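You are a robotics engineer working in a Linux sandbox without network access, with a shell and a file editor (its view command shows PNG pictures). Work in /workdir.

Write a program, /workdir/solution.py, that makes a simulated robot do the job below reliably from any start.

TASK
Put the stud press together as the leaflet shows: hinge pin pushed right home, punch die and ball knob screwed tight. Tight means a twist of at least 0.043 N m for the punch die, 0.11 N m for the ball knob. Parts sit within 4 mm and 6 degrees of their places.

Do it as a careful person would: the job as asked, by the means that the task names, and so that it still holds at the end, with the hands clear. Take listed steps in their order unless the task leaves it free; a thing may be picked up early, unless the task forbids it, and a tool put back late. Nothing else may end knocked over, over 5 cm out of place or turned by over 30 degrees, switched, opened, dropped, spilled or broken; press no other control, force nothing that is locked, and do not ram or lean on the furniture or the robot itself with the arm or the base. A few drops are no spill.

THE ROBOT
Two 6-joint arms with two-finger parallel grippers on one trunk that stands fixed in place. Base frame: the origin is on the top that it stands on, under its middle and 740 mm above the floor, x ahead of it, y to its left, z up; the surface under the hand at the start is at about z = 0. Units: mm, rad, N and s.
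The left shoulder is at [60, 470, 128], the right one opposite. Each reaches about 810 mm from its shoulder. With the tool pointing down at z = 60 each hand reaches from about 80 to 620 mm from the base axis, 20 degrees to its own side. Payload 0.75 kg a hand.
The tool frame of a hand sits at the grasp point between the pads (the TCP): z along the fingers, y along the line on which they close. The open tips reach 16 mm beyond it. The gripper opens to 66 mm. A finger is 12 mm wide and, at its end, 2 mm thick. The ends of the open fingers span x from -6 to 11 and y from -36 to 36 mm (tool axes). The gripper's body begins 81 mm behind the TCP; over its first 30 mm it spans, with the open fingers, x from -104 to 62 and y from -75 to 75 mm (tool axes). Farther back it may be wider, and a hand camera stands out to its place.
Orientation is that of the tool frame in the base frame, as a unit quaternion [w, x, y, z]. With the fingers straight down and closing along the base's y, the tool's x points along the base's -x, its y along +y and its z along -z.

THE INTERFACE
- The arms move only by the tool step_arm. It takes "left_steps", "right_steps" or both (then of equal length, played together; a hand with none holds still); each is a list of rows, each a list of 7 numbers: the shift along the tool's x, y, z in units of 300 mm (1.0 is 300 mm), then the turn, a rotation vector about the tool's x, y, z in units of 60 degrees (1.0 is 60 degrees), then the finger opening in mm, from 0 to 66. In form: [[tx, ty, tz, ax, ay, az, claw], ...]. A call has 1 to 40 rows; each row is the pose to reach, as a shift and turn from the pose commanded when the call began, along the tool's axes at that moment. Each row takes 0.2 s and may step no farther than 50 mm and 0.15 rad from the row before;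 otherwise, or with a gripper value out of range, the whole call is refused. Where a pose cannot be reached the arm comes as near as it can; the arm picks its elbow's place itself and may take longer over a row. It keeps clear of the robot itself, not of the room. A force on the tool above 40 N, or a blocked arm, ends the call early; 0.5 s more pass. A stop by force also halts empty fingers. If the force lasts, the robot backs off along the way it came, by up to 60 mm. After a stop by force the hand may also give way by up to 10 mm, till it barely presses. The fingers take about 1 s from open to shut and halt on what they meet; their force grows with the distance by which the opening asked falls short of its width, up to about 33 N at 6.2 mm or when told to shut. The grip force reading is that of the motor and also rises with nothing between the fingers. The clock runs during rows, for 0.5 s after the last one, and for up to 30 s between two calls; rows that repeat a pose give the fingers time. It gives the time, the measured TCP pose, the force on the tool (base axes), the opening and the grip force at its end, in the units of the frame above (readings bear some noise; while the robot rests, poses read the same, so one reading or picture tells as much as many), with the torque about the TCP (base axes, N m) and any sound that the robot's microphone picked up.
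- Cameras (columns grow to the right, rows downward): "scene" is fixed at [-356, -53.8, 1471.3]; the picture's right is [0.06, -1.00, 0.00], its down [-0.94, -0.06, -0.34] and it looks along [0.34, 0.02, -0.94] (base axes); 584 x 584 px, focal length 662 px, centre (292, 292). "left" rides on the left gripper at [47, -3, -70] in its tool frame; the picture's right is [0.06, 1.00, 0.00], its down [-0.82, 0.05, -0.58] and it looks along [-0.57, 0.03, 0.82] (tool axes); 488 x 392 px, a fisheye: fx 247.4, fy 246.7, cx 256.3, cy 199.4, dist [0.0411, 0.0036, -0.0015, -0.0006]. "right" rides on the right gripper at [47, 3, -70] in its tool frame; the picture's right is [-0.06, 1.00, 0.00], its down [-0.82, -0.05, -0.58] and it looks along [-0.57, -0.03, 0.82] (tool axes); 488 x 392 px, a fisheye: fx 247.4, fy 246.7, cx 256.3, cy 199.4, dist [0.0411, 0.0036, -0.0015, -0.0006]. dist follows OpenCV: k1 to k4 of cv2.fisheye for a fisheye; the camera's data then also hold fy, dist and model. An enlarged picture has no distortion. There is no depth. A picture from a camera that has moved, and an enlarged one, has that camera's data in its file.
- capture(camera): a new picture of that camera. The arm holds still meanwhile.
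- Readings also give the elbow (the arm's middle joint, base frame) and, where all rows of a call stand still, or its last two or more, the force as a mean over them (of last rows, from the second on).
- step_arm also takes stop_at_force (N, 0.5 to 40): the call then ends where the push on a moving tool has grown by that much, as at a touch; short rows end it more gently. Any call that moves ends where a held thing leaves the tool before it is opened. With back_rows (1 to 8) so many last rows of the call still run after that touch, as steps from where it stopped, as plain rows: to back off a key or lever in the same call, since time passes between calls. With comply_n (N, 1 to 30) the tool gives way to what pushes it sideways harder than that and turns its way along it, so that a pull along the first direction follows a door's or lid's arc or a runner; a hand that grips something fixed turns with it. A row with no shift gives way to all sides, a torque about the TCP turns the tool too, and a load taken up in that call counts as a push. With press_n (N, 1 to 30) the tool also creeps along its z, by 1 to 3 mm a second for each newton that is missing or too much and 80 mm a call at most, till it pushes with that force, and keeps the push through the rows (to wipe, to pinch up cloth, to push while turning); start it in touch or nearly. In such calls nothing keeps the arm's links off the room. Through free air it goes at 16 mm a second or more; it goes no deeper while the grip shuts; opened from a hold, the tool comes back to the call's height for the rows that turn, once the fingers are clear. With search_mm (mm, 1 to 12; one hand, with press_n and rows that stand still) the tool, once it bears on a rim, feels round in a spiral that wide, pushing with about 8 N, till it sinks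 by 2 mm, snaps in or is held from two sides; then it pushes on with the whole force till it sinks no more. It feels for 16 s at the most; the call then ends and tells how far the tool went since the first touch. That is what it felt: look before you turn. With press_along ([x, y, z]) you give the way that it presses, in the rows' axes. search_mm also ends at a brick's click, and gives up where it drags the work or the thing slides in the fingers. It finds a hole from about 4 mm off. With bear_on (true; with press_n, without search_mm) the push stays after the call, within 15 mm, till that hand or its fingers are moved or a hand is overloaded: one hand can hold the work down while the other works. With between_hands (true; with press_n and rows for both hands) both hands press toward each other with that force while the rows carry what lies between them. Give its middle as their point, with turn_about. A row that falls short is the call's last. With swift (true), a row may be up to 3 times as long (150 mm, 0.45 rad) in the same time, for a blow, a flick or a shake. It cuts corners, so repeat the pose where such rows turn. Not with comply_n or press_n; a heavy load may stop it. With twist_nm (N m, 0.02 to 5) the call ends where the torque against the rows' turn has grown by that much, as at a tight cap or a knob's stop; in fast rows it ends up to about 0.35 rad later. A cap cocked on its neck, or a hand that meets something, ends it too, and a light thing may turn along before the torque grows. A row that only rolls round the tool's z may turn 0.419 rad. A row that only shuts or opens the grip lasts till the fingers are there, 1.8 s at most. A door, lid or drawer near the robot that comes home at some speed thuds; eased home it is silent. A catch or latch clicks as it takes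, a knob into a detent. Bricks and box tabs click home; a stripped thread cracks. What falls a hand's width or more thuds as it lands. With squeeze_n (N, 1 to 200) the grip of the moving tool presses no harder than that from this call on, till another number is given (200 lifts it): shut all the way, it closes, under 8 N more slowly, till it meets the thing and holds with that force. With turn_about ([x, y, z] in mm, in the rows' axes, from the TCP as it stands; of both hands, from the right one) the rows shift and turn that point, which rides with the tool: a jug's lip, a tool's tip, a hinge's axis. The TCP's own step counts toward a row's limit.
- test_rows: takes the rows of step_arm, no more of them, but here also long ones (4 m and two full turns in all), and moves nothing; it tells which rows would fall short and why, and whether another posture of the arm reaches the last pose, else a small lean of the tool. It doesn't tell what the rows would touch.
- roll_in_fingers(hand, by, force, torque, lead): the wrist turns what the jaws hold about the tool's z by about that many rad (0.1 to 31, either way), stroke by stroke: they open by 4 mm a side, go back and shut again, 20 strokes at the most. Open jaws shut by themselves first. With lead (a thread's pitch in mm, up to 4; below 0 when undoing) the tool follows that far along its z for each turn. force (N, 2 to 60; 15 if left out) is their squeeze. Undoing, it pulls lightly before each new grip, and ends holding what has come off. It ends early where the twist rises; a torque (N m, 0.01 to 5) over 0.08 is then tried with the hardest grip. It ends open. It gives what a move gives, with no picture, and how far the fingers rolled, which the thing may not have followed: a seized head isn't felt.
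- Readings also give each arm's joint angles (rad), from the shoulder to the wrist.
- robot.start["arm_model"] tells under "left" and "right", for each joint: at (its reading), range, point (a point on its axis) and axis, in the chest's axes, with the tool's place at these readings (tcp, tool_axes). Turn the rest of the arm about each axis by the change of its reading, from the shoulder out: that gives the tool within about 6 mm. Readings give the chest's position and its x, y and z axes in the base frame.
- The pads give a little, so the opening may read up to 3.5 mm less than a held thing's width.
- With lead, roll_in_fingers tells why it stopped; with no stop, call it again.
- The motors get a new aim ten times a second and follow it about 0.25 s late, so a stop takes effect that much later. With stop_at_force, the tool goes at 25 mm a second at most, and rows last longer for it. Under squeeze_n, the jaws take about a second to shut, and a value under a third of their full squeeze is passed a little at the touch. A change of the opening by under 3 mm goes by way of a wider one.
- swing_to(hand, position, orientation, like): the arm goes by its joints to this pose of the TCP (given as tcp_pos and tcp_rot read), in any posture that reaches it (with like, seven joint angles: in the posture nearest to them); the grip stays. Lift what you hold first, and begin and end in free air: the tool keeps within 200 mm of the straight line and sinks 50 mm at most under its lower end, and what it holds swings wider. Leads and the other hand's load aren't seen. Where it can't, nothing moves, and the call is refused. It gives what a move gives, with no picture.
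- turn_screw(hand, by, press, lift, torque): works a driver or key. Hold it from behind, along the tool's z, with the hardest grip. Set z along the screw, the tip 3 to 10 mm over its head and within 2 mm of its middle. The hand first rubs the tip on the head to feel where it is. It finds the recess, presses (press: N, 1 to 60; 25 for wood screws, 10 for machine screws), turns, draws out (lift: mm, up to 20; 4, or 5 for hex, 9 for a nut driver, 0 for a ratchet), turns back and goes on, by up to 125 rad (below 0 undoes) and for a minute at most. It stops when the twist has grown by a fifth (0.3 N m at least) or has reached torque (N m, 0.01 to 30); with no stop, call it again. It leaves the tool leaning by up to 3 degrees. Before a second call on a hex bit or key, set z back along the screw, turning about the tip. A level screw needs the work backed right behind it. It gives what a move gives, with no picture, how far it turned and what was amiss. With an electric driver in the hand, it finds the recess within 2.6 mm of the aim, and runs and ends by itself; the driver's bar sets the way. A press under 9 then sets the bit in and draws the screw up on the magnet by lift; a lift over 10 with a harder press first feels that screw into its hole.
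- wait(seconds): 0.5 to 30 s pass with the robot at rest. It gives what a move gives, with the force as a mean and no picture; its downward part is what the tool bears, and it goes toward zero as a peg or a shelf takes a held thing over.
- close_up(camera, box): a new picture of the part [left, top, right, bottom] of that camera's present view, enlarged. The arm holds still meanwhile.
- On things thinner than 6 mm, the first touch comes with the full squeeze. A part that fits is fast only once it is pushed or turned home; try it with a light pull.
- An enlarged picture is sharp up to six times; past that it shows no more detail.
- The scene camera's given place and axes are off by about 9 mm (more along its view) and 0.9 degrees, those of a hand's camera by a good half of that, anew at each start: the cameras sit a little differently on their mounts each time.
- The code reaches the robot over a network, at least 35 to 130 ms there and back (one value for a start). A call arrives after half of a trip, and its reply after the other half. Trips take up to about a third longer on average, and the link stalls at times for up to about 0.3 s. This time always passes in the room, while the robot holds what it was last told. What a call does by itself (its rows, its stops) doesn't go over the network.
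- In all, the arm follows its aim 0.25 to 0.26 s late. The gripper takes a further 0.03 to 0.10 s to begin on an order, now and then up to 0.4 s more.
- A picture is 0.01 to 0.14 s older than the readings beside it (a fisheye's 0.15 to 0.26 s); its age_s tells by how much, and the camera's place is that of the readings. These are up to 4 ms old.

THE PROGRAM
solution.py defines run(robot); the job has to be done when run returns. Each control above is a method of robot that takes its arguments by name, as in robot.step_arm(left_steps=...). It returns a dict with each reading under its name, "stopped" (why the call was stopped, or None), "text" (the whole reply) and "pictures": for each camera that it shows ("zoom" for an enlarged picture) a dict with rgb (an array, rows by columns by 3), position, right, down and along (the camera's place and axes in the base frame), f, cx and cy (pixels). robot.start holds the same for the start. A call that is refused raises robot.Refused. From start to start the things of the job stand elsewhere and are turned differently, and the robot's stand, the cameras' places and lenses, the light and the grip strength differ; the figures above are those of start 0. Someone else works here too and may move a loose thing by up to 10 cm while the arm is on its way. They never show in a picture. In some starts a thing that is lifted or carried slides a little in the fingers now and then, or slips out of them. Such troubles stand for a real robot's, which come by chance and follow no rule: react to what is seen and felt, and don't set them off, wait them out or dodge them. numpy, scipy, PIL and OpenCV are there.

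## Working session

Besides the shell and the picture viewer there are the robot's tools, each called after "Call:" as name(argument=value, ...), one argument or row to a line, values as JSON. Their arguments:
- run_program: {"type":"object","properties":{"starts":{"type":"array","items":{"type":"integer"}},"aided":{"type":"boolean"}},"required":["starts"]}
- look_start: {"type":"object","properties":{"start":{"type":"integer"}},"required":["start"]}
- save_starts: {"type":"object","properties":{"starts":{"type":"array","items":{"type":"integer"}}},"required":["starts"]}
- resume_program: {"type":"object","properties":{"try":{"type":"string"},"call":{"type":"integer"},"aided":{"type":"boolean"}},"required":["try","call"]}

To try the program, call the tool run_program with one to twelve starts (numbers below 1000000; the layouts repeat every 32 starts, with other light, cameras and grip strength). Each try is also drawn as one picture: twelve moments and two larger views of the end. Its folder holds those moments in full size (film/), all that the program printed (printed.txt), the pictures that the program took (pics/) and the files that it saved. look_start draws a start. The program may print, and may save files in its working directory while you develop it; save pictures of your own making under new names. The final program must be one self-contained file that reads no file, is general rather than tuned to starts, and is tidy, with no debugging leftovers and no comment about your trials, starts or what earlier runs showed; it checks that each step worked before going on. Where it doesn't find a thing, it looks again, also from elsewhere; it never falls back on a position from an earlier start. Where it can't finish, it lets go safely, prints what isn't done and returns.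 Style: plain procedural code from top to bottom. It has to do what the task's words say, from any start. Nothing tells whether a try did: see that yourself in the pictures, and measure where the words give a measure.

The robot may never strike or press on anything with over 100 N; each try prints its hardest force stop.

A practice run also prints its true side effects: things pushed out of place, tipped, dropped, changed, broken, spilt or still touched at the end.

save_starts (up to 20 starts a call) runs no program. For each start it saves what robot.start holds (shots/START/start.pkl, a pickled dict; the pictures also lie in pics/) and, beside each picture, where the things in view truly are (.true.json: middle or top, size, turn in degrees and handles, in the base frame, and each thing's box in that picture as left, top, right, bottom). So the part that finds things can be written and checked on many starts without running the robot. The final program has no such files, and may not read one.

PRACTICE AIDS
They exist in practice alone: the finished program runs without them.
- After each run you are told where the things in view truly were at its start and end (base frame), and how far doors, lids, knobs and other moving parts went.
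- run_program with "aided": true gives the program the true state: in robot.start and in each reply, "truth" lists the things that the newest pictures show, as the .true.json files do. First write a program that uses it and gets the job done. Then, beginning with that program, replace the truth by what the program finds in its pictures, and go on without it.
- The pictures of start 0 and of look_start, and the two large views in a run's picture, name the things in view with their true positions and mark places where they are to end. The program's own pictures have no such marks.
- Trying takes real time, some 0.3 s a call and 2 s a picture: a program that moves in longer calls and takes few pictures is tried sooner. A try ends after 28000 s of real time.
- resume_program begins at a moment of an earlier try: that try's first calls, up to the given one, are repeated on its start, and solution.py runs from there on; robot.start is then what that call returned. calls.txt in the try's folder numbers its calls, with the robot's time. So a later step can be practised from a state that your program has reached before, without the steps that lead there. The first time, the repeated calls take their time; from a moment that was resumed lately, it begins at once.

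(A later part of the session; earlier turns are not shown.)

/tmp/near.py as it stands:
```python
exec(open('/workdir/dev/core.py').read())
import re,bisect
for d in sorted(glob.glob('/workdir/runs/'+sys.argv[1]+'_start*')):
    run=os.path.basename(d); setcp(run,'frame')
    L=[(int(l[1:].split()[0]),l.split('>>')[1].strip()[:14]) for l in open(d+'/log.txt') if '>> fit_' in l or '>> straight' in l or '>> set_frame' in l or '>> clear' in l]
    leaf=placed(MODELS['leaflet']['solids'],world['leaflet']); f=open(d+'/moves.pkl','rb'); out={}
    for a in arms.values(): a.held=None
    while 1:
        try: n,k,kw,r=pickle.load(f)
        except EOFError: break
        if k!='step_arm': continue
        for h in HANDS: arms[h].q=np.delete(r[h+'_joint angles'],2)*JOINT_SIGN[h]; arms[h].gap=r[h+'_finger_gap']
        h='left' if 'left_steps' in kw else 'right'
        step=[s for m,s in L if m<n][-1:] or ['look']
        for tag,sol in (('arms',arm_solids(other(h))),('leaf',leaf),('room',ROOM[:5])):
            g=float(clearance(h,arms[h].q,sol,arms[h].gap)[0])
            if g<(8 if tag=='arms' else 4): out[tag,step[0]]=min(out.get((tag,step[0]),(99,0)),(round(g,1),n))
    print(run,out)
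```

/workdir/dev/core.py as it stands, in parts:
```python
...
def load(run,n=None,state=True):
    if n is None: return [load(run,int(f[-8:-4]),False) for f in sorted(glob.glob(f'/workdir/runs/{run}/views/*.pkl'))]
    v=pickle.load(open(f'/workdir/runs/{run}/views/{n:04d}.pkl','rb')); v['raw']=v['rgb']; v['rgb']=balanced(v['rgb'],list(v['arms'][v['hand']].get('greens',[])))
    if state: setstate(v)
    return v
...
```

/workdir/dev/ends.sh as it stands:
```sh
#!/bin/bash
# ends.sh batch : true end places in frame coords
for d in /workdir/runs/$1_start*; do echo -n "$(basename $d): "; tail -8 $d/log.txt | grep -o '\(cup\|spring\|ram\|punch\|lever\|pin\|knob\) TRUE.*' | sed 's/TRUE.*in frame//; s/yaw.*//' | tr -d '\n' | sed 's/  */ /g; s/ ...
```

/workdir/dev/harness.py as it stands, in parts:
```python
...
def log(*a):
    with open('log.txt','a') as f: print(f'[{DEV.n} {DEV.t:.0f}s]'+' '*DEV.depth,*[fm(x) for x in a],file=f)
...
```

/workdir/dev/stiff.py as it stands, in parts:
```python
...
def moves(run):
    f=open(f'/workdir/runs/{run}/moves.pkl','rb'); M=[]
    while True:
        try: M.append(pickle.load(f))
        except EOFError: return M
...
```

Call:
run_program(
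  starts=[48,52,49,50,58,37,43,140,45,46,143,130],
  aided=true,
)

```text
start 48: the program ran to its end; ended at 1332 s after 556 calls; force stops 0; side effects: none; picture: runs/054_start48/film.png
truly, at the start (base frame, mm): stud press frame middle [161.0, 30.0, 105.0], turned 90.0 degrees; cup die middle [142.0, 299.0, 46.0], turned -88.0 degrees; return spring middle [144.0, 229.0, 61.0], turned -88.0 degrees; ram middle [214.0, 450.0, 11.0], turned 63.0 degrees; press lever middle [150.0, -186.0, 23.0], turned -71.0 degrees; hinge pin middle [325.0, 188.0, 7.0], turned -176.0 degrees; punch die middle [72.0, 134.0, 15.0], turned 98.0 degrees; ball knob middle [38.0, -126.0, 22.0], turned -89.0 degrees; die tray middle [158.0, 265.0, 29.0], turned -88.0 degrees; stud press leaflet middle [452.0, 16.0, 133.0], turned -88.0 degrees
truly, at the end (base frame, mm): stud press frame middle [157.0, 19.0, 105.0], turned 38.0 degrees; cup die middle [178.0, -8.0, 35.0], turned -106.0 degrees; return spring middle [178.0, -9.0, 165.0], turned 6.0 degrees; ram middle [178.0, -9.0, 140.0], turned -71.0 degrees; press lever middle [205.0, -41.0, 229.0], turned 39.0 degrees; hinge pin middle [150.0, 37.0, 199.0], turned 128.0 degrees; punch die middle [178.0, -8.0, 85.0], turned -35.0 degrees; ball knob middle [272.0, -124.0, 265.0], turned 46.0 degrees; die tray middle [159.0, 265.0, 29.0], turned -88.0 degrees; lever tray middle [139.0, -181.0, 9.0], turned -89.0 degrees; stud press leaflet middle [452.0, 16.0, 133.0], turned -88.0 degrees
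The stud press is put together.

start 52: the program ran to its end; ended at 1316 s after 610 calls; force stops 0; side effects: none; picture: runs/054_start52/film.png
truly, at the start (base frame, mm): stud press frame middle [230.0, -9.0, 105.0], turned -106.0 degrees; cup die middle [150.0, 245.0, 46.0], turned -90.0 degrees; return spring middle [150.0, 175.0, 61.0], turned -90.0 degrees; ram middle [175.0, 400.0, 48.0], turned 117.0 degrees; press lever middle [173.0, -245.0, 23.0], turned -76.0 degrees; hinge pin middle [273.0, 179.0, 15.0], turned -108.0 degrees; punch die middle [19.0, 123.0, 15.0], turned -138.0 degrees; ball knob middle [-18.0, -203.0, 16.0], turned 11.0 degrees; stud press leaflet middle [450.0, -17.0, 133.0], turned -90.0 degrees; die tray middle [165.0, 210.0, 29.0], turned -90.0 degrees; lever tray middle [162.0, -238.0, 9.0], turned -93.0 degrees
truly, at the end (base frame, mm): stud press frame middle [184.0, -3.0, 105.0], turned 40.0 degrees; cup die middle [206.0, -30.0, 35.0], turned 87.0 degrees; return spring middle [206.0, -31.0, 165.0], turned 95.0 degrees; ram middle [206.0, -30.0, 140.0], turned -159.0 degrees; press lever middle [232.0, -63.0, 229.0], turned 40.0 degrees; hinge pin middle [176.0, 14.0, 199.0], turned -50.0 degrees; punch die middle [206.0, -30.0, 85.0], turned -46.0 degrees; ball knob middle [300.0, -145.0, 265.0], turned 49.0 degrees; die tray middle [164.0, 210.0, 29.0], turned -90.0 degrees; lever tray middle [162.0, -238.0, 9.0], turned -93.0 degrees; stud press leaflet middle [450.0, -17.0, 133.0], turned -90.0 degrees
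The stud press is put together.

start 49: the program ran to its end; ended at 1820 s after 825 calls; force stops 0; side effects: none; picture: runs/054_start49/film.png
truly, at the start (base frame, mm): stud press frame middle [237.0, -31.0, 105.0], turned -93.0 degrees; cup die middle [110.0, 272.0, 46.0], turned -85.0 degrees; return spring middle [116.0, 203.0, 61.0], turned -85.0 degrees; ram middle [242.0, 113.0, 48.0], turned -13.0 degrees; press lever middle [194.0, -226.0, 23.0], turned -72.0 degrees; hinge pin middle [320.0, 148.0, 7.0], turned 164.0 degrees; punch die middle [62.0, 39.0, 15.0], turned 74.0 degrees; ball knob middle [12.0, -150.0, 16.0], turned 130.0 degrees; stud press leaflet middle [460.0, 57.0, 133.0], turned -86.0 degrees; lever tray middle [182.0, -219.0, 9.0], turned -90.0 degrees; die tray middle [128.0, 239.0, 29.0], turned -85.0 degrees
truly, at the end (base frame, mm): stud press frame middle [200.0, -8.0, 105.0], turned 40.0 degrees; cup die middle [222.0, -34.0, 35.0], turned 104.0 degrees; return spring middle [222.0, -35.0, 165.0], turned 111.0 degrees; ram middle [222.0, -35.0, 140.0], turned 16.0 degrees; press lever middle [249.0, -67.0, 229.0], turned 40.0 degrees; hinge pin middle [192.0, 9.0, 199.0], turned -50.0 degrees; punch die middle [222.0, -35.0, 85.0], turned 128.0 degrees; ball knob middle [318.0, -148.0, 265.0], turned 130.0 degrees; die tray middle [125.0, 240.0, 29.0], turned -85.0 degrees; lever tray middle [183.0, -217.0, 9.0], turned -90.0 degrees; stud press leaflet middle [460.0, 57.0, 133.0], turned -86.0 degrees
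Setback: the ram slipped out of the left hand
Setback: the fingers missed the punch
Setback: the pin slipped out of the left hand
Setback: the lever slipped out of the right hand
Setback: the pin slipped out of the left hand
The stud press is put together.

start 50: the program ran to its end; ended at 1505 s after 672 calls; force stops 0; side effects: none; picture: runs/054_start50/film.png
truly, at the start (base frame, mm): stud press frame middle [219.0, 56.0, 105.0], turned -90.0 degrees; cup die middle [145.0, 308.0, 46.0], turned -96.0 degrees; return spring middle [138.0, 239.0, 61.0], turned -96.0 degrees; ram middle [71.0, 348.0, 54.0], turned 18.0 degrees; press lever middle [184.0, -159.0, 23.0], turned -74.0 degrees; hinge pin middle [281.0, 263.0, 7.0], turned -10.0 degrees; punch die middle [108.0, 154.0, 15.0], turned -28.0 degrees; ball knob middle [3.0, -95.0, 16.0], turned -71.0 degrees; die tray middle [157.0, 272.0, 29.0], turned -96.0 degrees; stud press leaflet middle [448.0, 86.0, 133.0], turned -89.0 degrees
truly, at the end (base frame, mm): stud press frame middle [185.0, 15.0, 105.0], turned 40.0 degrees; cup die middle [207.0, -12.0, 35.0], turned -106.0 degrees; return spring middle [207.0, -12.0, 165.0], turned 5.0 degrees; ram middle [207.0, -12.0, 140.0], turned 155.0 degrees; press lever middle [235.0, -43.0, 229.0], turned 41.0 degrees; hinge pin middle [177.0, 32.0, 199.0], turned 130.0 degrees; punch die middle [207.0, -11.0, 85.0], turned -91.0 degrees; ball knob middle [305.0, -124.0, 265.0], turned -172.0 degrees; die tray middle [158.0, 278.0, 29.0], turned -96.0 degrees; lever tray middle [184.0, -179.0, 9.0], turned -92.0 degrees; stud press leaflet middle [448.0, 86.0, 133.0], turned -89.0 degrees
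The stud press is put together.

start 58: the program ran to its end; ended at 1362 s after 593 calls; force stops 0; side effects: none; picture: runs/054_start58/film.png
truly, at the start (base frame, mm): stud press frame middle [228.0, 8.0, 105.0], turned -83.0 degrees; cup die middle [155.0, 283.0, 46.0], turned -94.0 degrees; return spring middle [150.0, 213.0, 61.0], turned -94.0 degrees; ram middle [-4.0, 260.0, 48.0], turned 111.0 degrees; press lever middle [178.0, -280.0, 23.0], turned -66.0 degrees; hinge pin middle [219.0, 119.0, 7.0], turned -64.0 degrees; punch die middle [110.0, 247.0, 21.0], turned 176.0 degrees; ball knob middle [90.0, -66.0, 16.0], turned 161.0 degrees; stud press leaflet middle [450.0, 34.0, 133.0], turned -93.0 degrees; die tray middle [167.0, 247.0, 29.0], turned -94.0 degrees; lever tray middle [166.0, -275.0, 9.0], turned -83.0 degrees
truly, at the end (base frame, mm): stud press frame middle [178.0, -5.0, 105.0], turned 40.0 degrees; cup die middle [201.0, -31.0, 35.0], turned 83.0 degrees; return spring middle [201.0, -32.0, 165.0], turned 102.0 degrees; ram middle [201.0, -31.0, 140.0], turned -124.0 degrees; press lever middle [227.0, -64.0, 229.0], turned 40.0 degrees; hinge pin middle [171.0, 12.0, 199.0], turned 130.0 degrees; punch die middle [201.0, -31.0, 85.0], turned 126.0 degrees; ball knob middle [296.0, -146.0, 265.0], turned 24.0 degrees; die tray middle [167.0, 247.0, 29.0], turned -94.0 degrees; lever tray middle [166.0, -275.0, 9.0], turned -83.0 degrees; stud press leaflet middle [450.0, 34.0, 133.0], turned -93.0 degrees
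The stud press is put together.

start 37: the program ran to its end; ended at 1420 s after 635 calls; force stops 0; side effects: none; picture: runs/054_start37/film.png
truly, at the start (base frame, mm): stud press frame middle [204.0, 35.0, 105.0], turned -103.0 degrees; cup die middle [141.0, 316.0, 46.0], turned -87.0 degrees; return spring middle [145.0, 246.0, 61.0], turned -87.0 degrees; ram middle [248.0, 331.0, 54.0], turned 147.0 degrees; press lever middle [195.0, -181.0, 23.0], turned -76.0 degrees; hinge pin middle [243.0, 206.0, 14.0], turned 171.0 degrees; punch die middle [100.0, 306.0, 21.0], turned -19.0 degrees; ball knob middle [11.0, -128.0, 16.0], turned 28.0 degrees; die tray middle [158.0, 282.0, 29.0], turned -87.0 degrees; stud press leaflet middle [462.0, 78.0, 133.0], turned -88.0 degrees
truly, at the end (base frame, mm): stud press frame middle [201.0, 27.0, 105.0], turned 40.0 degrees; cup die middle [223.0, 1.0, 35.0], turned 97.0 degrees; return spring middle [223.0, 1.0, 165.0], turned -107.0 degrees; ram middle [223.0, 0.0, 140.0], turned 180.0 degrees; press lever middle [251.0, -31.0, 229.0], turned 41.0 degrees; hinge pin middle [193.0, 44.0, 199.0], turned 130.0 degrees; punch die middle [223.0, 1.0, 85.0], turned -139.0 degrees; ball knob middle [321.0, -111.0, 265.0], turned 130.0 degrees; die tray middle [157.0, 283.0, 29.0], turned -87.0 degrees; lever tray middle [184.0, -174.0, 9.0], turned -93.0 degrees; stud press leaflet middle [462.0, 78.0, 133.0], turned -88.0 degrees
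The stud press is put together.

start 43: the program ran to its end; ended at 1406 s after 632 calls; force stops 0; side effects: none; picture: runs/054_start43/film.png
truly, at the start (base frame, mm): stud press frame middle [241.0, 51.0, 105.0], turned -91.0 degrees; cup die middle [133.0, 306.0, 46.0], turned -93.0 degrees; return spring middle [130.0, 236.0, 61.0], turned -93.0 degrees; ram middle [317.0, 182.0, 48.0], turned -154.0 degrees; press lever middle [193.0, -161.0, 23.0], turned -67.0 degrees; hinge pin middle [258.0, 236.0, 14.0], turned -68.0 degrees; punch die middle [99.0, 293.0, 21.0], turned -150.0 degrees; ball knob middle [-13.0, -106.0, 16.0], turned 143.0 degrees; die tray middle [147.0, 270.0, 29.0], turned -93.0 degrees; stud press leaflet middle [460.0, 75.0, 133.0], turned -91.0 degrees
truly, at the end (base frame, mm): stud press frame middle [176.0, 11.0, 105.0], turned 40.0 degrees; cup die middle [199.0, -16.0, 35.0], turned 89.0 degrees; return spring middle [199.0, -17.0, 165.0], turned -3.0 degrees; ram middle [199.0, -16.0, 140.0], turned 153.0 degrees; press lever middle [225.0, -49.0, 229.0], turned 40.0 degrees; hinge pin middle [169.0, 28.0, 199.0], turned 130.0 degrees; punch die middle [199.0, -16.0, 85.0], turned 113.0 degrees; ball knob middle [294.0, -131.0, 265.0], turned 68.0 degrees; die tray middle [144.0, 270.0, 29.0], turned -92.0 degrees; lever tray middle [197.0, -183.0, 9.0], turned -85.0 degrees; stud press leaflet middle [460.0, 75.0, 133.0], turned -91.0 degrees
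The stud press is put together.

start 140: the program ran to its end; ended at 1197 s after 511 calls; force stops 0; side effects: none; picture: runs/054_start140/film.png
truly, at the start (base frame, mm): stud press frame middle [230.0, 49.0, 105.0], turned 88.0 degrees; cup die middle [159.0, 269.0, 46.0], turned -92.0 degrees; return spring middle [156.0, 199.0, 61.0], turned -92.0 degrees; ram middle [2.0, 270.0, 48.0], turned -70.0 degrees; press lever middle [191.0, -204.0, 23.0], turned -67.0 degrees; hinge pin middle [202.0, 157.0, 16.0], turned -75.0 degrees; punch die middle [7.0, 183.0, 15.0], turned 9.0 degrees; ball knob middle [-15.0, -192.0, 16.0], turned 115.0 degrees; die tray middle [172.0, 233.0, 29.0], turned -92.0 degrees; stud press leaflet middle [460.0, 14.0, 133.0], turned -89.0 degrees; lever tray middle [179.0, -198.0, 9.0], turned -85.0 degrees
truly, at the end (base frame, mm): stud press frame middle [191.0, 24.0, 105.0], turned 40.0 degrees; cup die middle [213.0, -2.0, 35.0], turned 74.0 degrees; return spring middle [213.0, -3.0, 165.0], turned 3.0 degrees; ram middle [213.0, -3.0, 140.0], turned 50.0 degrees; press lever middle [241.0, -35.0, 229.0], turned 41.0 degrees; hinge pin middle [183.0, 41.0, 199.0], turned 130.0 degrees; punch die middle [213.0, -3.0, 85.0], turned -23.0 degrees; ball knob middle [310.0, -115.0, 265.0], turned -165.0 degrees; die tray middle [171.0, 235.0, 29.0], turned -92.0 degrees; lever tray middle [179.0, -198.0, 9.0], turned -85.0 degrees
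The stud press is put together.

start 45: the program ran to its end; ended at 1396 s after 603 calls; force stops 0; side effects: none; picture: runs/054_start45/film.png
truly, at the start (base frame, mm): stud press frame middle [213.0, 10.0, 105.0], turned 173.0 degrees; cup die middle [150.0, 245.0, 46.0], turned -90.0 degrees; return spring middle [150.0, 175.0, 61.0], turned -90.0 degrees; ram middle [193.0, 386.0, 48.0], turned -1.0 degrees; press lever middle [181.0, -218.0, 23.0], turned -72.0 degrees; hinge pin middle [252.0, 152.0, 14.0], turned 158.0 degrees; punch die middle [74.0, 243.0, 21.0], turned 81.0 degrees; ball knob middle [-15.0, -174.0, 16.0], turned 77.0 degrees; stud press leaflet middle [454.0, 75.0, 133.0], turned -98.0 degrees; die tray middle [165.0, 210.0, 29.0], turned -90.0 degrees; lever tray middle [170.0, -211.0, 9.0], turned -89.0 degrees
truly, at the end (base frame, mm): stud press frame middle [208.0, -7.0, 105.0], turned 40.0 degrees; cup die middle [231.0, -34.0, 35.0], turned -62.0 degrees; return spring middle [231.0, -33.0, 165.0], turned 90.0 degrees; ram middle [230.0, -34.0, 140.0], turned -145.0 degrees; press lever middle [257.0, -66.0, 229.0], turned 40.0 degrees; hinge pin middle [200.0, 10.0, 199.0], turned 130.0 degrees; punch die middle [230.0, -33.0, 85.0], turned -4.0 degrees; ball knob middle [327.0, -147.0, 265.0], turned 146.0 degrees; die tray middle [166.0, 213.0, 29.0], turned -91.0 degrees; lever tray middle [170.0, -211.0, 9.0], turned -89.0 degrees; stud press leaflet middle [454.0, 75.0, 133.0], turned -98.0 degrees
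The stud press is put together.

start 46: the program ran to its end; ended at 1558 s after 674 calls; force stops 0; side effects: none; picture: runs/054_start46/film.png
truly, at the start (base frame, mm): stud press frame middle [189.0, 40.0, 105.0], turned 96.0 degrees; cup die middle [150.0, 245.0, 46.0], turned -90.0 degrees; return spring middle [150.0, 175.0, 61.0], turned -90.0 degrees; ram middle [165.0, 378.0, 48.0], turned 92.0 degrees; press lever middle [199.0, -276.0, 23.0], turned -74.0 degrees; hinge pin middle [159.0, 118.0, 11.0], turned 123.0 degrees; punch die middle [13.0, 180.0, 15.0], turned -64.0 degrees; ball knob middle [86.0, -83.0, 16.0], turned 160.0 degrees; stud press leaflet middle [458.0, 26.0, 133.0], turned -90.0 degrees; die tray middle [165.0, 210.0, 29.0], turned -90.0 degrees; lever tray middle [188.0, -269.0, 9.0], turned -91.0 degrees
truly, at the end (base frame, mm): stud press frame middle [202.0, 3.0, 105.0], turned 40.0 degrees; cup die middle [224.0, -24.0, 35.0], turned 85.0 degrees; return spring middle [225.0, -24.0, 165.0], turned -173.0 degrees; ram middle [224.0, -24.0, 140.0], turned 175.0 degrees; press lever middle [251.0, -57.0, 229.0], turned 40.0 degrees; hinge pin middle [194.0, 20.0, 199.0], turned -51.0 degrees; punch die middle [224.0, -24.0, 85.0], turned -79.0 degrees; ball knob middle [319.0, -139.0, 265.0], turned -133.0 degrees; lever tray middle [188.0, -269.0, 9.0], turned -91.0 degrees; die tray middle [163.0, 211.0, 29.0], turned -90.0 degrees; stud press leaflet middle [459.0, 26.0, 133.0], turned -90.0 degrees
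Setback: the ram slipped out of the left hand
Setback: the fingers missed the punch
Setback: the pin slipped out of the left hand
The stud press is put together.

start 143: the program ran to its end; ended at 1295 s after 624 calls; force stops 0; side effects: none; picture: runs/054_start143/film.png
truly, at the start (base frame, mm): stud press frame middle [218.0, 15.0, 105.0], turned -15.0 degrees; cup die middle [150.0, 245.0, 46.0], turned -90.0 degrees; return spring middle [150.0, 175.0, 61.0], turned -90.0 degrees; ram middle [216.0, 298.0, 48.0], turned -73.0 degrees; press lever middle [165.0, -240.0, 23.0], turned -70.0 degrees; hinge pin middle [284.0, 225.0, 13.0], turned 97.0 degrees; punch die middle [105.0, 178.0, 21.0], turned 31.0 degrees; ball knob middle [90.0, -19.0, 16.0], turned -90.0 degrees; stud press leaflet middle [447.0, -96.0, 133.0], turned -94.0 degrees; die tray middle [165.0, 210.0, 29.0], turned -90.0 degrees; lever tray middle [153.0, -234.0, 9.0], turned -88.0 degrees
truly, at the end (base frame, mm): stud press frame middle [193.0, 2.0, 105.0], turned 34.0 degrees; cup die middle [212.0, -27.0, 35.0], turned 108.0 degrees; return spring middle [213.0, -27.0, 165.0], turned -39.0 degrees; ram middle [212.0, -27.0, 140.0], turned -119.0 degrees; press lever middle [236.0, -61.0, 229.0], turned 35.0 degrees; hinge pin middle [187.0, 20.0, 199.0], turned 124.0 degrees; punch die middle [212.0, -26.0, 85.0], turned -176.0 degrees; ball knob middle [296.0, -149.0, 265.0], turned 178.0 degrees; die tray middle [163.0, 210.0, 29.0], turned -90.0 degrees; lever tray middle [152.0, -234.0, 9.0], turned -87.0 degrees; stud press leaflet middle [447.0, -96.0, 133.0], turned -94.0 degrees
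The stud press is put together.

start 130: the program ran to its end; ended at 1389 s after 616 calls; force stops 0; side effects: none; picture: runs/054_start130/film.png
truly, at the start (base frame, mm): stud press frame middle [240.0, 11.0, 105.0], turned 162.0 degrees; cup die middle [150.0, 245.0, 46.0], turned -90.0 degrees; return spring middle [150.0, 175.0, 61.0], turned -90.0 degrees; ram middle [27.0, 89.0, 48.0], turned 13.0 degrees; press lever middle [176.0, -212.0, 23.0], turned -72.0 degrees; hinge pin middle [300.0, 152.0, 7.0], turned 8.0 degrees; punch die middle [92.0, 27.0, 15.0], turned 168.0 degrees; ball knob middle [-6.0, -203.0, 16.0], turned -150.0 degrees; stud press leaflet middle [438.0, 10.0, 133.0], turned -88.0 degrees; die tray middle [165.0, 210.0, 29.0], turned -90.0 degrees; lever tray middle [165.0, -205.0, 9.0], turned -90.0 degrees
truly, at the end (base frame, mm): stud press frame middle [192.0, -4.0, 105.0], turned 41.0 degrees; cup die middle [215.0, -30.0, 35.0], turned 84.0 degrees; return spring middle [214.0, -31.0, 165.0], turned 82.0 degrees; ram middle [214.0, -30.0, 140.0], turned 6.0 degrees; press lever middle [242.0, -61.0, 229.0], turned 41.0 degrees; hinge pin middle [184.0, 13.0, 199.0], turned 131.0 degrees; punch die middle [214.0, -30.0, 85.0], turned 89.0 degrees; ball knob middle [313.0, -141.0, 265.0], turned -106.0 degrees; die tray middle [165.0, 210.0, 29.0], turned -90.0 degrees; lever tray middle [166.0, -205.0, 9.0], turned -90.0 degrees; stud press leaflet middle [438.0, 10.0, 133.0], turned -88.0 degrees
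The stud press is put together.
```

```bash
cd /workdir; python3 dev/stat.py 054 | cut -c1-260; bash dev/ends.sh 054; python3 /tmp/near.py 054; grep -H "SETBACK" runs/054_*/log.txt | sed 's/runs.054_//; s/.log.txt//' | cut -c1-190
```

```text
37 S S [seen 165] D T T T [fram 152] cu3 [cup 75] [spri 57] ra1 ra1 [ram 79] Rpu [punc 276] Rpi sl1 pi1 w w w [leve 215] P [pin 43] h0.7 kn2 [knob 264] P
43 S S [seen 166] D T T [fram 123] cu2 [cup 65] [spri 64] ra3 ra1 [ram 76] Rpu [punc 265] S Rpi sl1 pi5 w o w w [leve 274] P [pin 36] h2.9 kn3 [knob 291] P
45 S S [seen 176] D T T [fram 114] cu1 [cup 62] [spri 62] ra2 ra1 [ram 88] Rpu [punc 268] Rpi sl4 pi1 w w [leve 239] P [pin 38] h0.3 kn3 [knob 280] P
46 S S [seen 184] D D D T [fram 147] cu1 [cup 66] [spri 39] !! S ra2 ra1 [ram 128] Rpu !! [punc 416] Rpi !! S sl1 pi2 w w [leve 219] P [pin 51] h0.4 kn2 [knob 250] P
48 S S [seen 238] T [fram 47] cu1 [cup 55] [spri 46] ra2 ra1 [ram 67] Rpu [punc 376] sl2 pi1 w w [leve 153] P [pin 38] h6.8 kn2 [knob 242] P
49 S S [seen 205] D T T [fram 117] cu2 [cup 64] [spri 57] !! S ra2 ra1 [ram 134] Rpu !! Rpu [punc 329] sl2 !! S !! S sl2 !! S sl2 pi4 w w o w o w w [leve 565] P [pin 32] h0.5 kn2 [knob 249] P
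50 S S [seen 174] D T T [fram 134] cu2 [cup 64] [spri 50] ra2 ra3 [ram 102] Rpu [punc 286] S Rpi sl1 pi1 w w [leve 252] P [pin 38] Rkn h0.2 kn5 [knob 350] P
52 S S [seen 191] D T T [fram 118] cu4 [cup 83] [spri 56] ra2 ra1 [ram 78] Rpu [punc 284] sl1 pi6 w w [leve 179] P [pin 30] h0.3 kn3 [knob 250] P
58 S S [seen 166] D Rkn D T T [fram 193] cu1 [cup 56] [spri 58] ra1 ra1 [ram 74] Rpu [punc 239] sl1 pi2 w w [leve 168] P [pin 35] h0.3 kn4 [knob 280] P
130 S S [seen 165] Rpu D D T D T [fram 256] cu2 [cup 69] [spri 58] ra2 ra1 [ram 77] [punc 207] sl3 pi1 w w [leve 180] P [pin 51] h0.6 kn3 [knob 271] P
140 S S [seen 167] D T [fram 75] cu1 [cup 64] [spri 61] ra2 ra1 [ram 77] Rpu [punc 250] sl1 pi1 w w [leve 145] P [pin 31] h0.4 kn3 [knob 274] P
143 S S [seen 156] D T [fram 91] cu4 [cup 80] [spri 53] ra4 ra1 [ram 97] Rpu [punc 233] sl1 pi2 w w o w o w o w o w w [leve 186] P [pin 31] Rkn h0.7 kn5 [knob 320] P
054_start130: cup [-0.3,0.3,35.0] spring [-0.2,-1.1,165.0] ram [-0.9,-0.5,140.0] punch [-0.9,-0.5,85.0] lever [40.8,0.3,229.0] pin [-53.1,5.1,199.0] knob [147.8,1.4,265.0] 
054_start140: cup [-0.9,0.1,35.0] spring [-0.2,-0.5,165.0] ram [-0.2,-0.5,140.0] punch [-0.2,-0.5,85.0] lever [42.3,0.4,229.0] pin [-53.2,4.8,199.0] knob [148.0,1.8,265.0] 
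054_start143: cup [-0.3,-0.5,35.0] spring [0.2,0.4,165.0] ram [-0.3,-0.5,140.0] punch [-1.2,0.1,85.0] lever [41.3,0.4,229.0] pin [-53.3,5.1,199.0] knob [147.8,1.0,265.0] 
054_start37: cup [-0.9,0.1,35.0] spring [-0.9,0.1,165.0] ram [-0.2,-0.5,140.0] punch [-0.9,0.1,85.0] lever [41.6,1.0,229.0] pin [-53.2,4.8,199.0] knob [147.8,3.2,265.0] 
054_start43: cup [0.5,0.3,35.0] spring [1.2,-0.4,165.0] ram [0.5,0.3,140.0] punch [0.5,0.3,85.0] lever [42.5,-1.0,229.0] pin [-52.5,5.6,199.0] knob [149.6,-0.9,265.0] 
054_start45: cup [0.5,0.3,35.0] spring [-0.3,0.9,165.0] ram [-0.2,-0.5,140.0] punch [-0.9,0.1,85.0] lever [41.7,-0.4,229.0] pin [-53.2,4.8,199.0] knob [148.7,1.2,265.0] 
054_start46: cup [-0.2,-0.5,35.0] spring [0.5,0.3,165.0] ram [-0.2,-0.5,140.0] punch [-0.2,-0.5,85.0] lever [42.5,-1.0,229.0] pin [-53.2,4.8,199.0] knob [149.0,-1.6,265.0] 
054_start48: cup [-0.8,-0.1,35.0] spring [-0.0,-0.7,165.0] ram [-0.0,-0.7,140.0] punch [-0.8,-0.1,85.0] lever [41.8,0.9,229.0] pin [-53.5,5.6,199.0] knob [148.5,2.6,265.0] 
054_start49: cup [-0.9,0.1,35.0] spring [-0.2,-0.5,165.0] ram [-0.2,-0.5,140.0] punch [-0.2,-0.5,85.0] lever [41.7,-0.4,229.0] pin [-53.2,4.8,199.0] knob [148.1,0.4,265.0] 
054_start50: cup [-0.2,-0.5,35.0] spring [-0.2,-0.5,165.0] ram [-0.2,-0.5,140.0] punch [-0.9,0.1,85.0] lever [41.6,1.0,229.0] pin [-53.2,4.8,199.0] knob [148.6,2.6,265.0] 
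054_start52: cup [-0.2,-0.5,35.0] spring [0.6,-1.1,165.0] ram [-0.2,-0.5,140.0] punch [-0.2,-0.5,85.0] lever [41.8,-1.8,229.0] pin [-53.2,4.8,199.0] knob [148.3,-2.4,265.0] 
054_start58: cup [-0.3,0.9,35.0] spring [0.5,0.3,165.0] ram [-0.3,0.9,140.0] punch [-0.3,0.9,85.0] lever [41.7,-0.4,229.0] pin [-52.5,5.6,199.0] knob [148.9,-0.2,265.0] 
054_start130 {('leaf', 'fit_lever'): (0.8, 430)}
054_start140 {}
054_start143 {}
054_start37 {}
054_start43 {}
054_start45 {}
054_start46 {('leaf', 'set_frame'): (-3.4, 102)}
054_start48 {('leaf', 'fit_lever'): (3.3, 394)}
054_start49 {}
054_start50 {}
054_start52 {}
054_start58 {}
start46:[193 458s]  !!! SETBACK the ram slipped out of the left hand whole>fit_ram>fetch>lift>slide>drive>send>_sb
start46:[290 638s]   !!! SETBACK the fingers missed the punch whole>fit_punch>fetch>take>close_on>_sb
start46:[449 1035s]    !!! SETBACK the pin slipped out of the left hand whole>fit_lever>stage>restage>put_down>go_to_best>drive>send>_sb
start49:[188 464s]   !!! SETBACK the ram slipped out of the left hand whole>fit_ram>bring>go_to_best>drive>send>_sb
start49:[267 613s]    !!! SETBACK the fingers missed the punch whole>fit_punch>fetch>stage>restage>take>close_on>_sb
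start49:[434 992s]  !!! SETBACK the pin slipped out of the left hand whole>fit_lever>watch_lever>go_and_see>go_to_best>drive>send>_sb
start49:[470 1074s]  !!! SETBACK the lever slipped out of the right hand whole>fit_lever>fetch>lift>slide>drive>send>_sb
start49:[541 1211s]  !!! SETBACK the pin slipped out of the left hand whole>fit_lever>watch_lever>go_and_see>go_to_best>drive>send>_sb
```

```bash
cd /workdir && cat > /tmp/sc.py <<'E'
import glob,re,sys
for f in sorted(glob.glob(f'runs/{sys.argv[1]}_*/log.txt')):
    out=None; q=None; stop=False
    for l in open(f):
        if '>> screw_home' in l:
            if out: print(out)
            out=f[9:-8]+(' P ' if ' 200 ' in l else ' K '); q=None; stop=False
        elif 'twist_nm' in l: stop=True
        elif out and ' roll [' in l:
            r=eval(l[l.index('roll [')+5:])
            if r[1]>0.9 and r[8]>5: out+=f"{r[3]-(q if q is not None else 0):.1f}{'*' if stop else ''}({abs(r[5]):.2f}) "
            q=r[3]; stop=False
        elif out and '>> locate' in l: print(out); out=None
E
python3 /tmp/sc.py 054; grep -h "   >" runs/054_*/log.txt | sed 's/^[^>]*> //; s/[0-9.]\+/N/g' | cut -c1-200 | sort | uniq -c | sort -rn | head -20
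```

```text
start130 P 5.3(0.05) 5.3(0.11) 5.3(0.10) 5.3(0.19) 5.3(0.19) 5.3(0.25) 
start130 K 2.7(0.10) 4.4(0.12) 4.4(0.12) 4.4(0.12) 4.4(0.09) 4.4(0.14) 4.4(0.12) 4.4(0.13) 2.0*(0.15) 0.1*(0.18) 0.1*(0.21) 
start140 P 5.3(0.07) 5.3(0.09) 5.3(0.09) 5.3(0.21) 5.3(0.22) 5.3(0.17) 
start140 K 2.7(0.11) 4.4(0.12) 4.4(0.09) 4.4(0.09) 4.4(0.06) 4.4(0.09) 4.4(0.09) 4.4(0.12) 1.8*(0.11) 0.1*(0.16) 0.1*(0.14) 
start143 P 5.3(0.07) 5.3(0.11) 5.3(0.09) 4.6*(0.19) 0.2*(0.23) 0.1*(0.25) 
start143 K 2.7(0.11) 4.5(0.12) 4.5(0.12) 4.4(0.15) 4.5(0.15) 4.5(0.12) 4.5(0.15) 4.5(0.12) 1.3*(0.09) 0.1*(0.22) 0.1*(0.22) 
start37 P 5.3(0.13) 5.3(0.11) 5.3(0.12) 5.3(0.20) 5.3(0.25) 5.3(0.23) 
start37 K 2.7(0.17) 4.5(0.13) 4.5(0.11) 4.5(0.11) 4.5(0.11) 4.5(0.14) 4.5(0.12) 4.5(0.15) 1.1*(0.10) 0.1*(0.20) 0.1*(0.23) 
start43 P 5.3(0.13) 5.3(0.11) 5.3(0.13) 5.3(0.22) 5.3(0.21) 5.3(0.23) 
start43 K 2.7(0.17) 4.5(0.15) 4.5(0.12) 4.5(0.15) 4.5(0.16) 4.5(0.17) 4.5(0.14) 4.5(0.08) 1.2*(0.17) 0.1*(0.23) 0.1*(0.25) 
start45 P 5.3(0.10) 5.3(0.12) 5.3(0.15) 5.3(0.22) 5.3(0.24) 5.3(0.21) 
start45 K 2.7(0.16) 4.5(0.12) 4.5(0.15) 4.5(0.16) 4.5(0.14) 4.5(0.14) 4.5(0.16) 4.5(0.16) 1.2*(0.17) 0.1*(0.26) 0.1*(0.28) 
start46 P 5.3(0.14) 5.3(0.12) 5.3(0.09) 5.3(0.16) 5.3(0.17) 5.3(0.18) 5.3(0.11) 5.3(0.12) 5.3(0.16) 5.3(0.16) 
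start46 K 2.7(0.11) 4.5(0.09) 4.5(0.09) 4.5(0.11) 4.5(0.09) 4.5(0.14) 4.5(0.14) 4.5(0.08) 1.3*(0.07) 0.1*(0.16) 0.1*(0.16) 
start48 P 5.3(0.21) 5.3(0.18) 5.3(0.16) 5.3(0.20) 5.3(0.26) 3.1*(0.18) 5.3(0.18) 5.3(0.19) 5.3(0.22) 5.3(0.24) 
start48 K 2.7(0.14) 4.5(0.13) 4.5(0.09) 4.5(0.10) 4.5(0.06) 4.6(0.16) 4.6(0.12) 4.5(0.09) 0.6*(0.13) 0.1*(0.20) 
start49 P 5.3(0.09) 5.3(0.08) 5.3(0.09) 5.3(0.23) 5.3(0.16) 5.3(0.17) 
start49 K 2.7(0.12) 4.5(0.09) 4.5(0.10) 4.5(0.09) 4.5(0.11) 4.5(0.07) 4.5(0.11) 4.5(0.09) 1.4*(0.14) 0.1*(0.27) 0.1*(0.21) 
start50 P 5.3(0.10) 5.3(0.13) 5.3(0.13) 5.3(0.25) 5.3(0.20) 5.3(0.21) 
start50 K 2.7(0.11) 4.5(0.13) 4.5(0.13) 4.5(0.10) 4.5(0.12) 4.5(0.08) 4.5(0.11) 4.5(0.09) 1.3*(0.09) 0.2*(0.16) 0.1*(0.20) 
start52 P 5.3(0.08) 5.3(0.13) 5.3(0.09) 5.3(0.24) 5.3(0.27) 5.3(0.17) 
start52 K 2.7(0.09) 4.5(0.12) 4.5(0.12) 4.5(0.12) 4.5(0.12) 4.5(0.13) 4.5(0.11) 4.5(0.13) 0.7*(0.10) 0.1*(0.21) 
start58 P 5.3(0.09) 5.3(0.09) 5.3(0.06) 5.3(0.18) 5.3(0.19) 5.3(0.23) 
start58 K 2.7(0.12) 4.5(0.16) 4.5(0.14) 4.5(0.10) 4.5(0.13) 4.5(0.09) 4.5(0.09) 4.5(0.09) 1.5*(0.11) 0.3*(0.11) 0.3*(0.06) 
     38 step_arm {'twist_nm': N} stopped in row N (right hand): the torque grew by the amount asked; the commanded pose is now the measured one []
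     17 [N Ns]   >> put_down left
     16 [N Ns]    >> let_go left
     14 [N Ns]   >> bring right N
     13 step_arm {} None ["left hand out of reach, approached as far as the arm can: row N (row N: the arm would meet the robot's body; short by N mm and N rad)"]
     13 [N Ns]   >> take left punch
     12 [N Ns]   >> locate punch
     10 [N Ns]   >> let_go right
      8 step_arm {} None ["right hand out of reach, approached as far as the arm can: row N (row N: the arm would meet the robot's body; short by N mm and N rad)"]
      8 [N Ns]   >> let_go left
      5 [N Ns]   >> take left pin
      4 step_arm {} stopped in row N (left hand): the held thing left the tool; the commanded pose is now the measured one []
      4 [N Ns]   >> locate pin
      3 [N Ns]   >> take right knob
      3 [N Ns]   >> seek left ['pin'] [N, N, N]
      3 [N Ns]   >> put_down right
      3 [N Ns]   >> locate knob
      3 [N Ns]    >> let_go right
      2 step_arm {} stopped in row N (right hand): the held thing left the tool; the commanded pose is now the measured one []
```

```bash
cd /workdir && sed -n '/fingers missed the punch/,/CHECKPOINT punch/p' runs/054_start46/log.txt | grep -v "fit frame\|anchors_for" | cut -c1-200; cat > /tmp/tq.py <<'E'
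import pickle,sys,numpy as np,glob
for d in sorted(glob.glob(f'/workdir/runs/{sys.argv[1]}_*')):
    f=open(d+'/moves.pkl','rb'); o=[]
    while 1:
        try: n,k,kw,r=pickle.load(f)
        except EOFError: break
        if kw.get('twist_nm')==0.12: o.append(f"{r['right_torque'][2]:.2f}/{r['left_torque'][2]:.2f}"); last=(r['left_finger_force'],r['left_finger_gap'],r['right_finger_force'])
    print(d[-8:],last,' '.join(o))
E
python3 /tmp/tq.py 054
```

```text
[290 638s]   !!! SETBACK the fingers missed the punch whole>fit_punch>fetch>take>close_on>_sb
[290 638s] >> clear_hands
[296 650s] search_frame [True, 0.87, [191.9, 12.8], -51.12]
[296 650s] >> locate punch
[300 656s]       fit punch [298, 300] 0.74 moved [2.9, -0.1, 2.3, -0.0, 0.0, -0.2]
[300 656s]  look_closely ['punch', True, [[223.2, -24.2, 201.0], 'z', [-0.0, -0.0, -1.0], 'aside 1.2 gap -115.8 tilt 0.0', 'TRUE [224.0, -23.0, 203.0] in frame [-0.9, 0.1, 203.0] yaw 69.0 tilt 0']]
[300 656s] >> fit_punch
[300 656s]  choose_grasp ['punch', 29.43, [0.0, 29, 'tool z', [-0.5, -0.9, -0.2]]]
[300 656s]  >> take left punch
[303 668s]        fit punch [303] 0.66 moved [-1.4, 0.0, 2.6, -0.0, -0.2, 0.1]
[309 675s]  take [13.7, 18.5]
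[310 677s]  >> bring left 15 32
[318 693s]       fit punch [317, 318] 0.59 moved [-0.2, 0.8, -0.1, 0.8, -0.6, -0.0]
[318 693s]       fit punch [317, 318] 0.62 moved [-0.2, 0.8, -0.1, 0.7, -0.9, -0.1]
[318 693s]  gauge punch aside 0.6 gap 16.0 tilt 1.3 lag [-1.1  0.1  0.9] fingers 13.7
[323 699s]  hover punch aside 0.5 gap 11.8 tilt 0.3 lag [-0.2  0.4 -1.1] fingers 13.7
[326 708s]       fit ram [326] 0.91 moved [0.1, 0.5, -0.7, 0.1, 0.1, -0.2]
[332 715s]  hover punch aside 0.7 gap 2.8 tilt 0.6 lag [-0.5 -0.1 -0.6] fingers 13.7
[333 715s]       fit ram [333] 0.83 moved [0.1, 0.8, -1.7, -0.2, 0.1, -0.1]
[333 715s]  ram_lift -1.7
[338 720s]  >> screw_home right 200 0.12 0 30
[339 722s]   roll ['right', -2.61, 'q5', -2.58, 'T', 0.06, 'gap', 39.9, 0.1, 'tcp', [1.9, -0.9, 191.3]]
[344 735s]   roll ['right', 5.3, 'q5', 2.7, 'T', -0.14, 'gap', 25.8, 30.5, 'tcp', [-0.2, 0.4, 188.3]]
[347 741s]   roll ['right', -5.3, 'q5', -2.58, 'T', 0.05, 'gap', 39.9, 0.1, 'tcp', [-0.8, 0.7, 188.8]]
[352 759s]   roll ['right', 5.31, 'q5', 2.69, 'T', -0.12, 'gap', 25.8, 31.0, 'tcp', [0.3, 0.4, 190.6]]
[355 765s]   roll ['right', -5.28, 'q5', -2.59, 'T', 0.04, 'gap', 39.9, 0.1, 'tcp', [0.6, -0.5, 191.5]]
[360 778s]   roll ['right', 5.29, 'q5', 2.69, 'T', -0.09, 'gap', 25.8, 30.9, 'tcp', [0.1, -0.5, 192.0]]
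[363 783s]   roll ['right', -5.29, 'q5', -2.58, 'T', 0.07, 'gap', 39.9, 0.1, 'tcp', [0.8, -0.4, 192.4]]
[367 801s]   roll ['right', 5.3, 'q5', 2.69, 'T', -0.16, 'gap', 25.8, 31.0, 'tcp', [-0.6, 0.6, 189.5]]
[370 807s]   roll ['right', -5.3, 'q5', -2.59, 'T', 0.06, 'gap', 39.9, 0.0, 'tcp', [-0.6, 0.9, 188.3]]
[375 827s]   roll ['right', 5.3, 'q5', 2.68, 'T', -0.17, 'gap', 25.8, 31.4, 'tcp', [-0.9, 0.2, 192.6]]
[378 832s]   roll ['right', -5.28, 'q5', -2.59, 'T', 0.06, 'gap', 39.9, 0.0, 'tcp', [-1.1, 0.0, 193.3]]
[383 852s]   roll ['right', 5.3, 'q5', 2.69, 'T', -0.18, 'gap', 25.8, 30.9, 'tcp', [-0.0, 0.2, 193.7]]
[386 858s]   roll ['right', -5.29, 'q5', -2.59, 'T', 0.04, 'gap', 39.9, 0.2, 'tcp', [0.1, -0.6, 194.1]]
[391 879s]   roll ['right', 5.3, 'q5', 2.68, 'T', -0.11, 'gap', 25.8, 31.2, 'tcp', [-0.6, 0.2, 189.8]]
[394 884s]   roll ['right', -5.28, 'q5', -2.59, 'T', 0.07, 'gap', 39.9, 0.0, 'tcp', [-0.7, 0.9, 190.4]]
[397 904s]   roll ['right', 5.31, 'q5', 2.69, 'T', -0.12, 'gap', 25.8, 31.3, 'tcp', [-0.9, 0.5, 191.7]]
[400 910s]   roll ['right', -5.27, 'q5', -2.59, 'T', 0.09, 'gap', 39.9, 0.1, 'tcp', [-1.3, 1.6, 192.6]]
[405 928s]   roll ['right', 5.3, 'q5', 2.69, 'T', -0.16, 'gap', 25.8, 30.6, 'tcp', [-0.4, 0.6, 192.7]]
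[408 934s]   roll ['right', -5.3, 'q5', -2.58, 'T', 0.06, 'gap', 39.9, 0.1, 'tcp', [-1.6, -0.2, 192.7]]
[413 954s]   roll ['right', 5.3, 'q5', 2.7, 'T', -0.16, 'gap', 25.8, 31.7, 'tcp', [-1.0, 0.9, 193.3]]
[416 958s]  >> let_go left
[422 972s]  search_frame [True, 0.83, [192.9, 13.5], -50.72]
[422 972s]  >> locate punch
[426 980s]        fit punch [424, 426] 0.75 moved [-0.3, -0.1, 0.4, -0.3, 0.3, 0.6]
[426 980s]   inspect ['punch', True, [[222.9, -23.8, 85.5], 'z', [-0.01, -0.01, -1.0], 'aside 0.3 gap -0.4 tilt 0.5', 'TRUE [224.0, -24.0, 85.0] in frame [-0.2, -0.5, 85.0] yaw -78.0 tilt 0']]
[426 980s] CHECKPOINT punch call 426 real 1529 cpu 102
start130 (17.5, 13.6, 23.3) 0.05/-0.06 0.11/-0.01 0.10/-0.06 0.19/0.06 0.19/0.10 0.25/0.06
start140 (18.6, 13.9, 31.4) 0.07/0.01 0.09/-0.05 0.09/-0.04 0.21/0.01 0.22/-0.25 0.17/-0.12
start143 (19.8, 11.4, 20.6) 0.07/0.04 0.11/0.01 0.09/0.00 -0.19/-0.08 -0.23/-0.06 -0.25/0.08
_start37 (21.1, 13.6, 33.6) 0.13/-0.11 0.11/0.08 0.12/-0.06 0.20/-0.10 0.25/-0.17 0.23/-0.20
_start43 (20.9, 13.8, 33.4) 0.13/-0.09 0.11/-0.02 0.13/-0.05 0.22/-0.31 0.21/-0.19 0.23/-0.08
_start45 (20.1, 13.7, 31.1) 0.10/0.01 0.12/-0.02 0.15/0.01 0.22/-0.11 0.24/-0.02 0.21/-0.27
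_start46 (18.7, 13.7, 31.7) 0.14/0.11 0.12/-0.08 0.09/-0.02 0.16/-0.18 0.17/-0.09 0.18/-0.06 0.11/0.02 0.12/-0.21 0.16/-0.14 0.16/-0.21
_start48 (18.9, 13.8, 33.1) 0.21/-0.09 0.18/-0.02 0.16/0.09 0.20/-0.36 0.26/0.02 -0.18/0.12 0.18/-0.16 0.19/0.02 0.22/-0.17 0.24/-0.16
_start49 (17.9, 13.7, 23.4) 0.09/0.04 0.08/0.02 0.09/0.02 0.23/-0.16 0.16/0.06 0.17/-0.29
_start50 (18.8, 13.8, 32.8) 0.10/-0.06 0.13/-0.05 0.13/-0.10 0.25/0.10 0.20/-0.17 0.21/0.07
_start52 (18.9, 13.7, 30.3) 0.08/0.06 0.13/0.07 0.09/0.06 0.24/-0.12 0.27/-0.16 0.17/-0.15
_start58 (20.6, 13.8, 20.9) 0.09/0.08 0.09/0.04 0.06/0.12 0.18/-0.13 0.19/-0.11 0.23/-0.08
```

```bash
cd /workdir && ls && wc -l src/*.py && cat dev/build.py && diff -rq src src_054
```

```text
dev
pics
runs
shots
solution.py
src
src_047
src_049
src_050
src_051
src_052
src_053
src_054
start0
   111 src/a_math.py
   106 src/b_arm.py
   171 src/c_shape.py
   199 src/d_image.py
   175 src/e_things.py
   290 src/f_motion.py
   246 src/g_sight.py
   391 src/h_search.py
   270 src/i_hold.py
   148 src/j_frame.py
   238 src/k_fetch.py
   539 src/l_steps.py
  2884 total
import glob,sys
s=''.join(open(f).read() for f in sorted(glob.glob('/workdir/src/[a-z]_*.py')))
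if len(sys.argv)>1: s+=''.join(open(f'/workdir/dev/{n}.py').read() for n in ['tools','harness']+sys.argv[1:])
compile(s,'solution.py','exec'); open('/workdir/solution.py','w').write(s); print(len(s.split('\n')),'lines')
```

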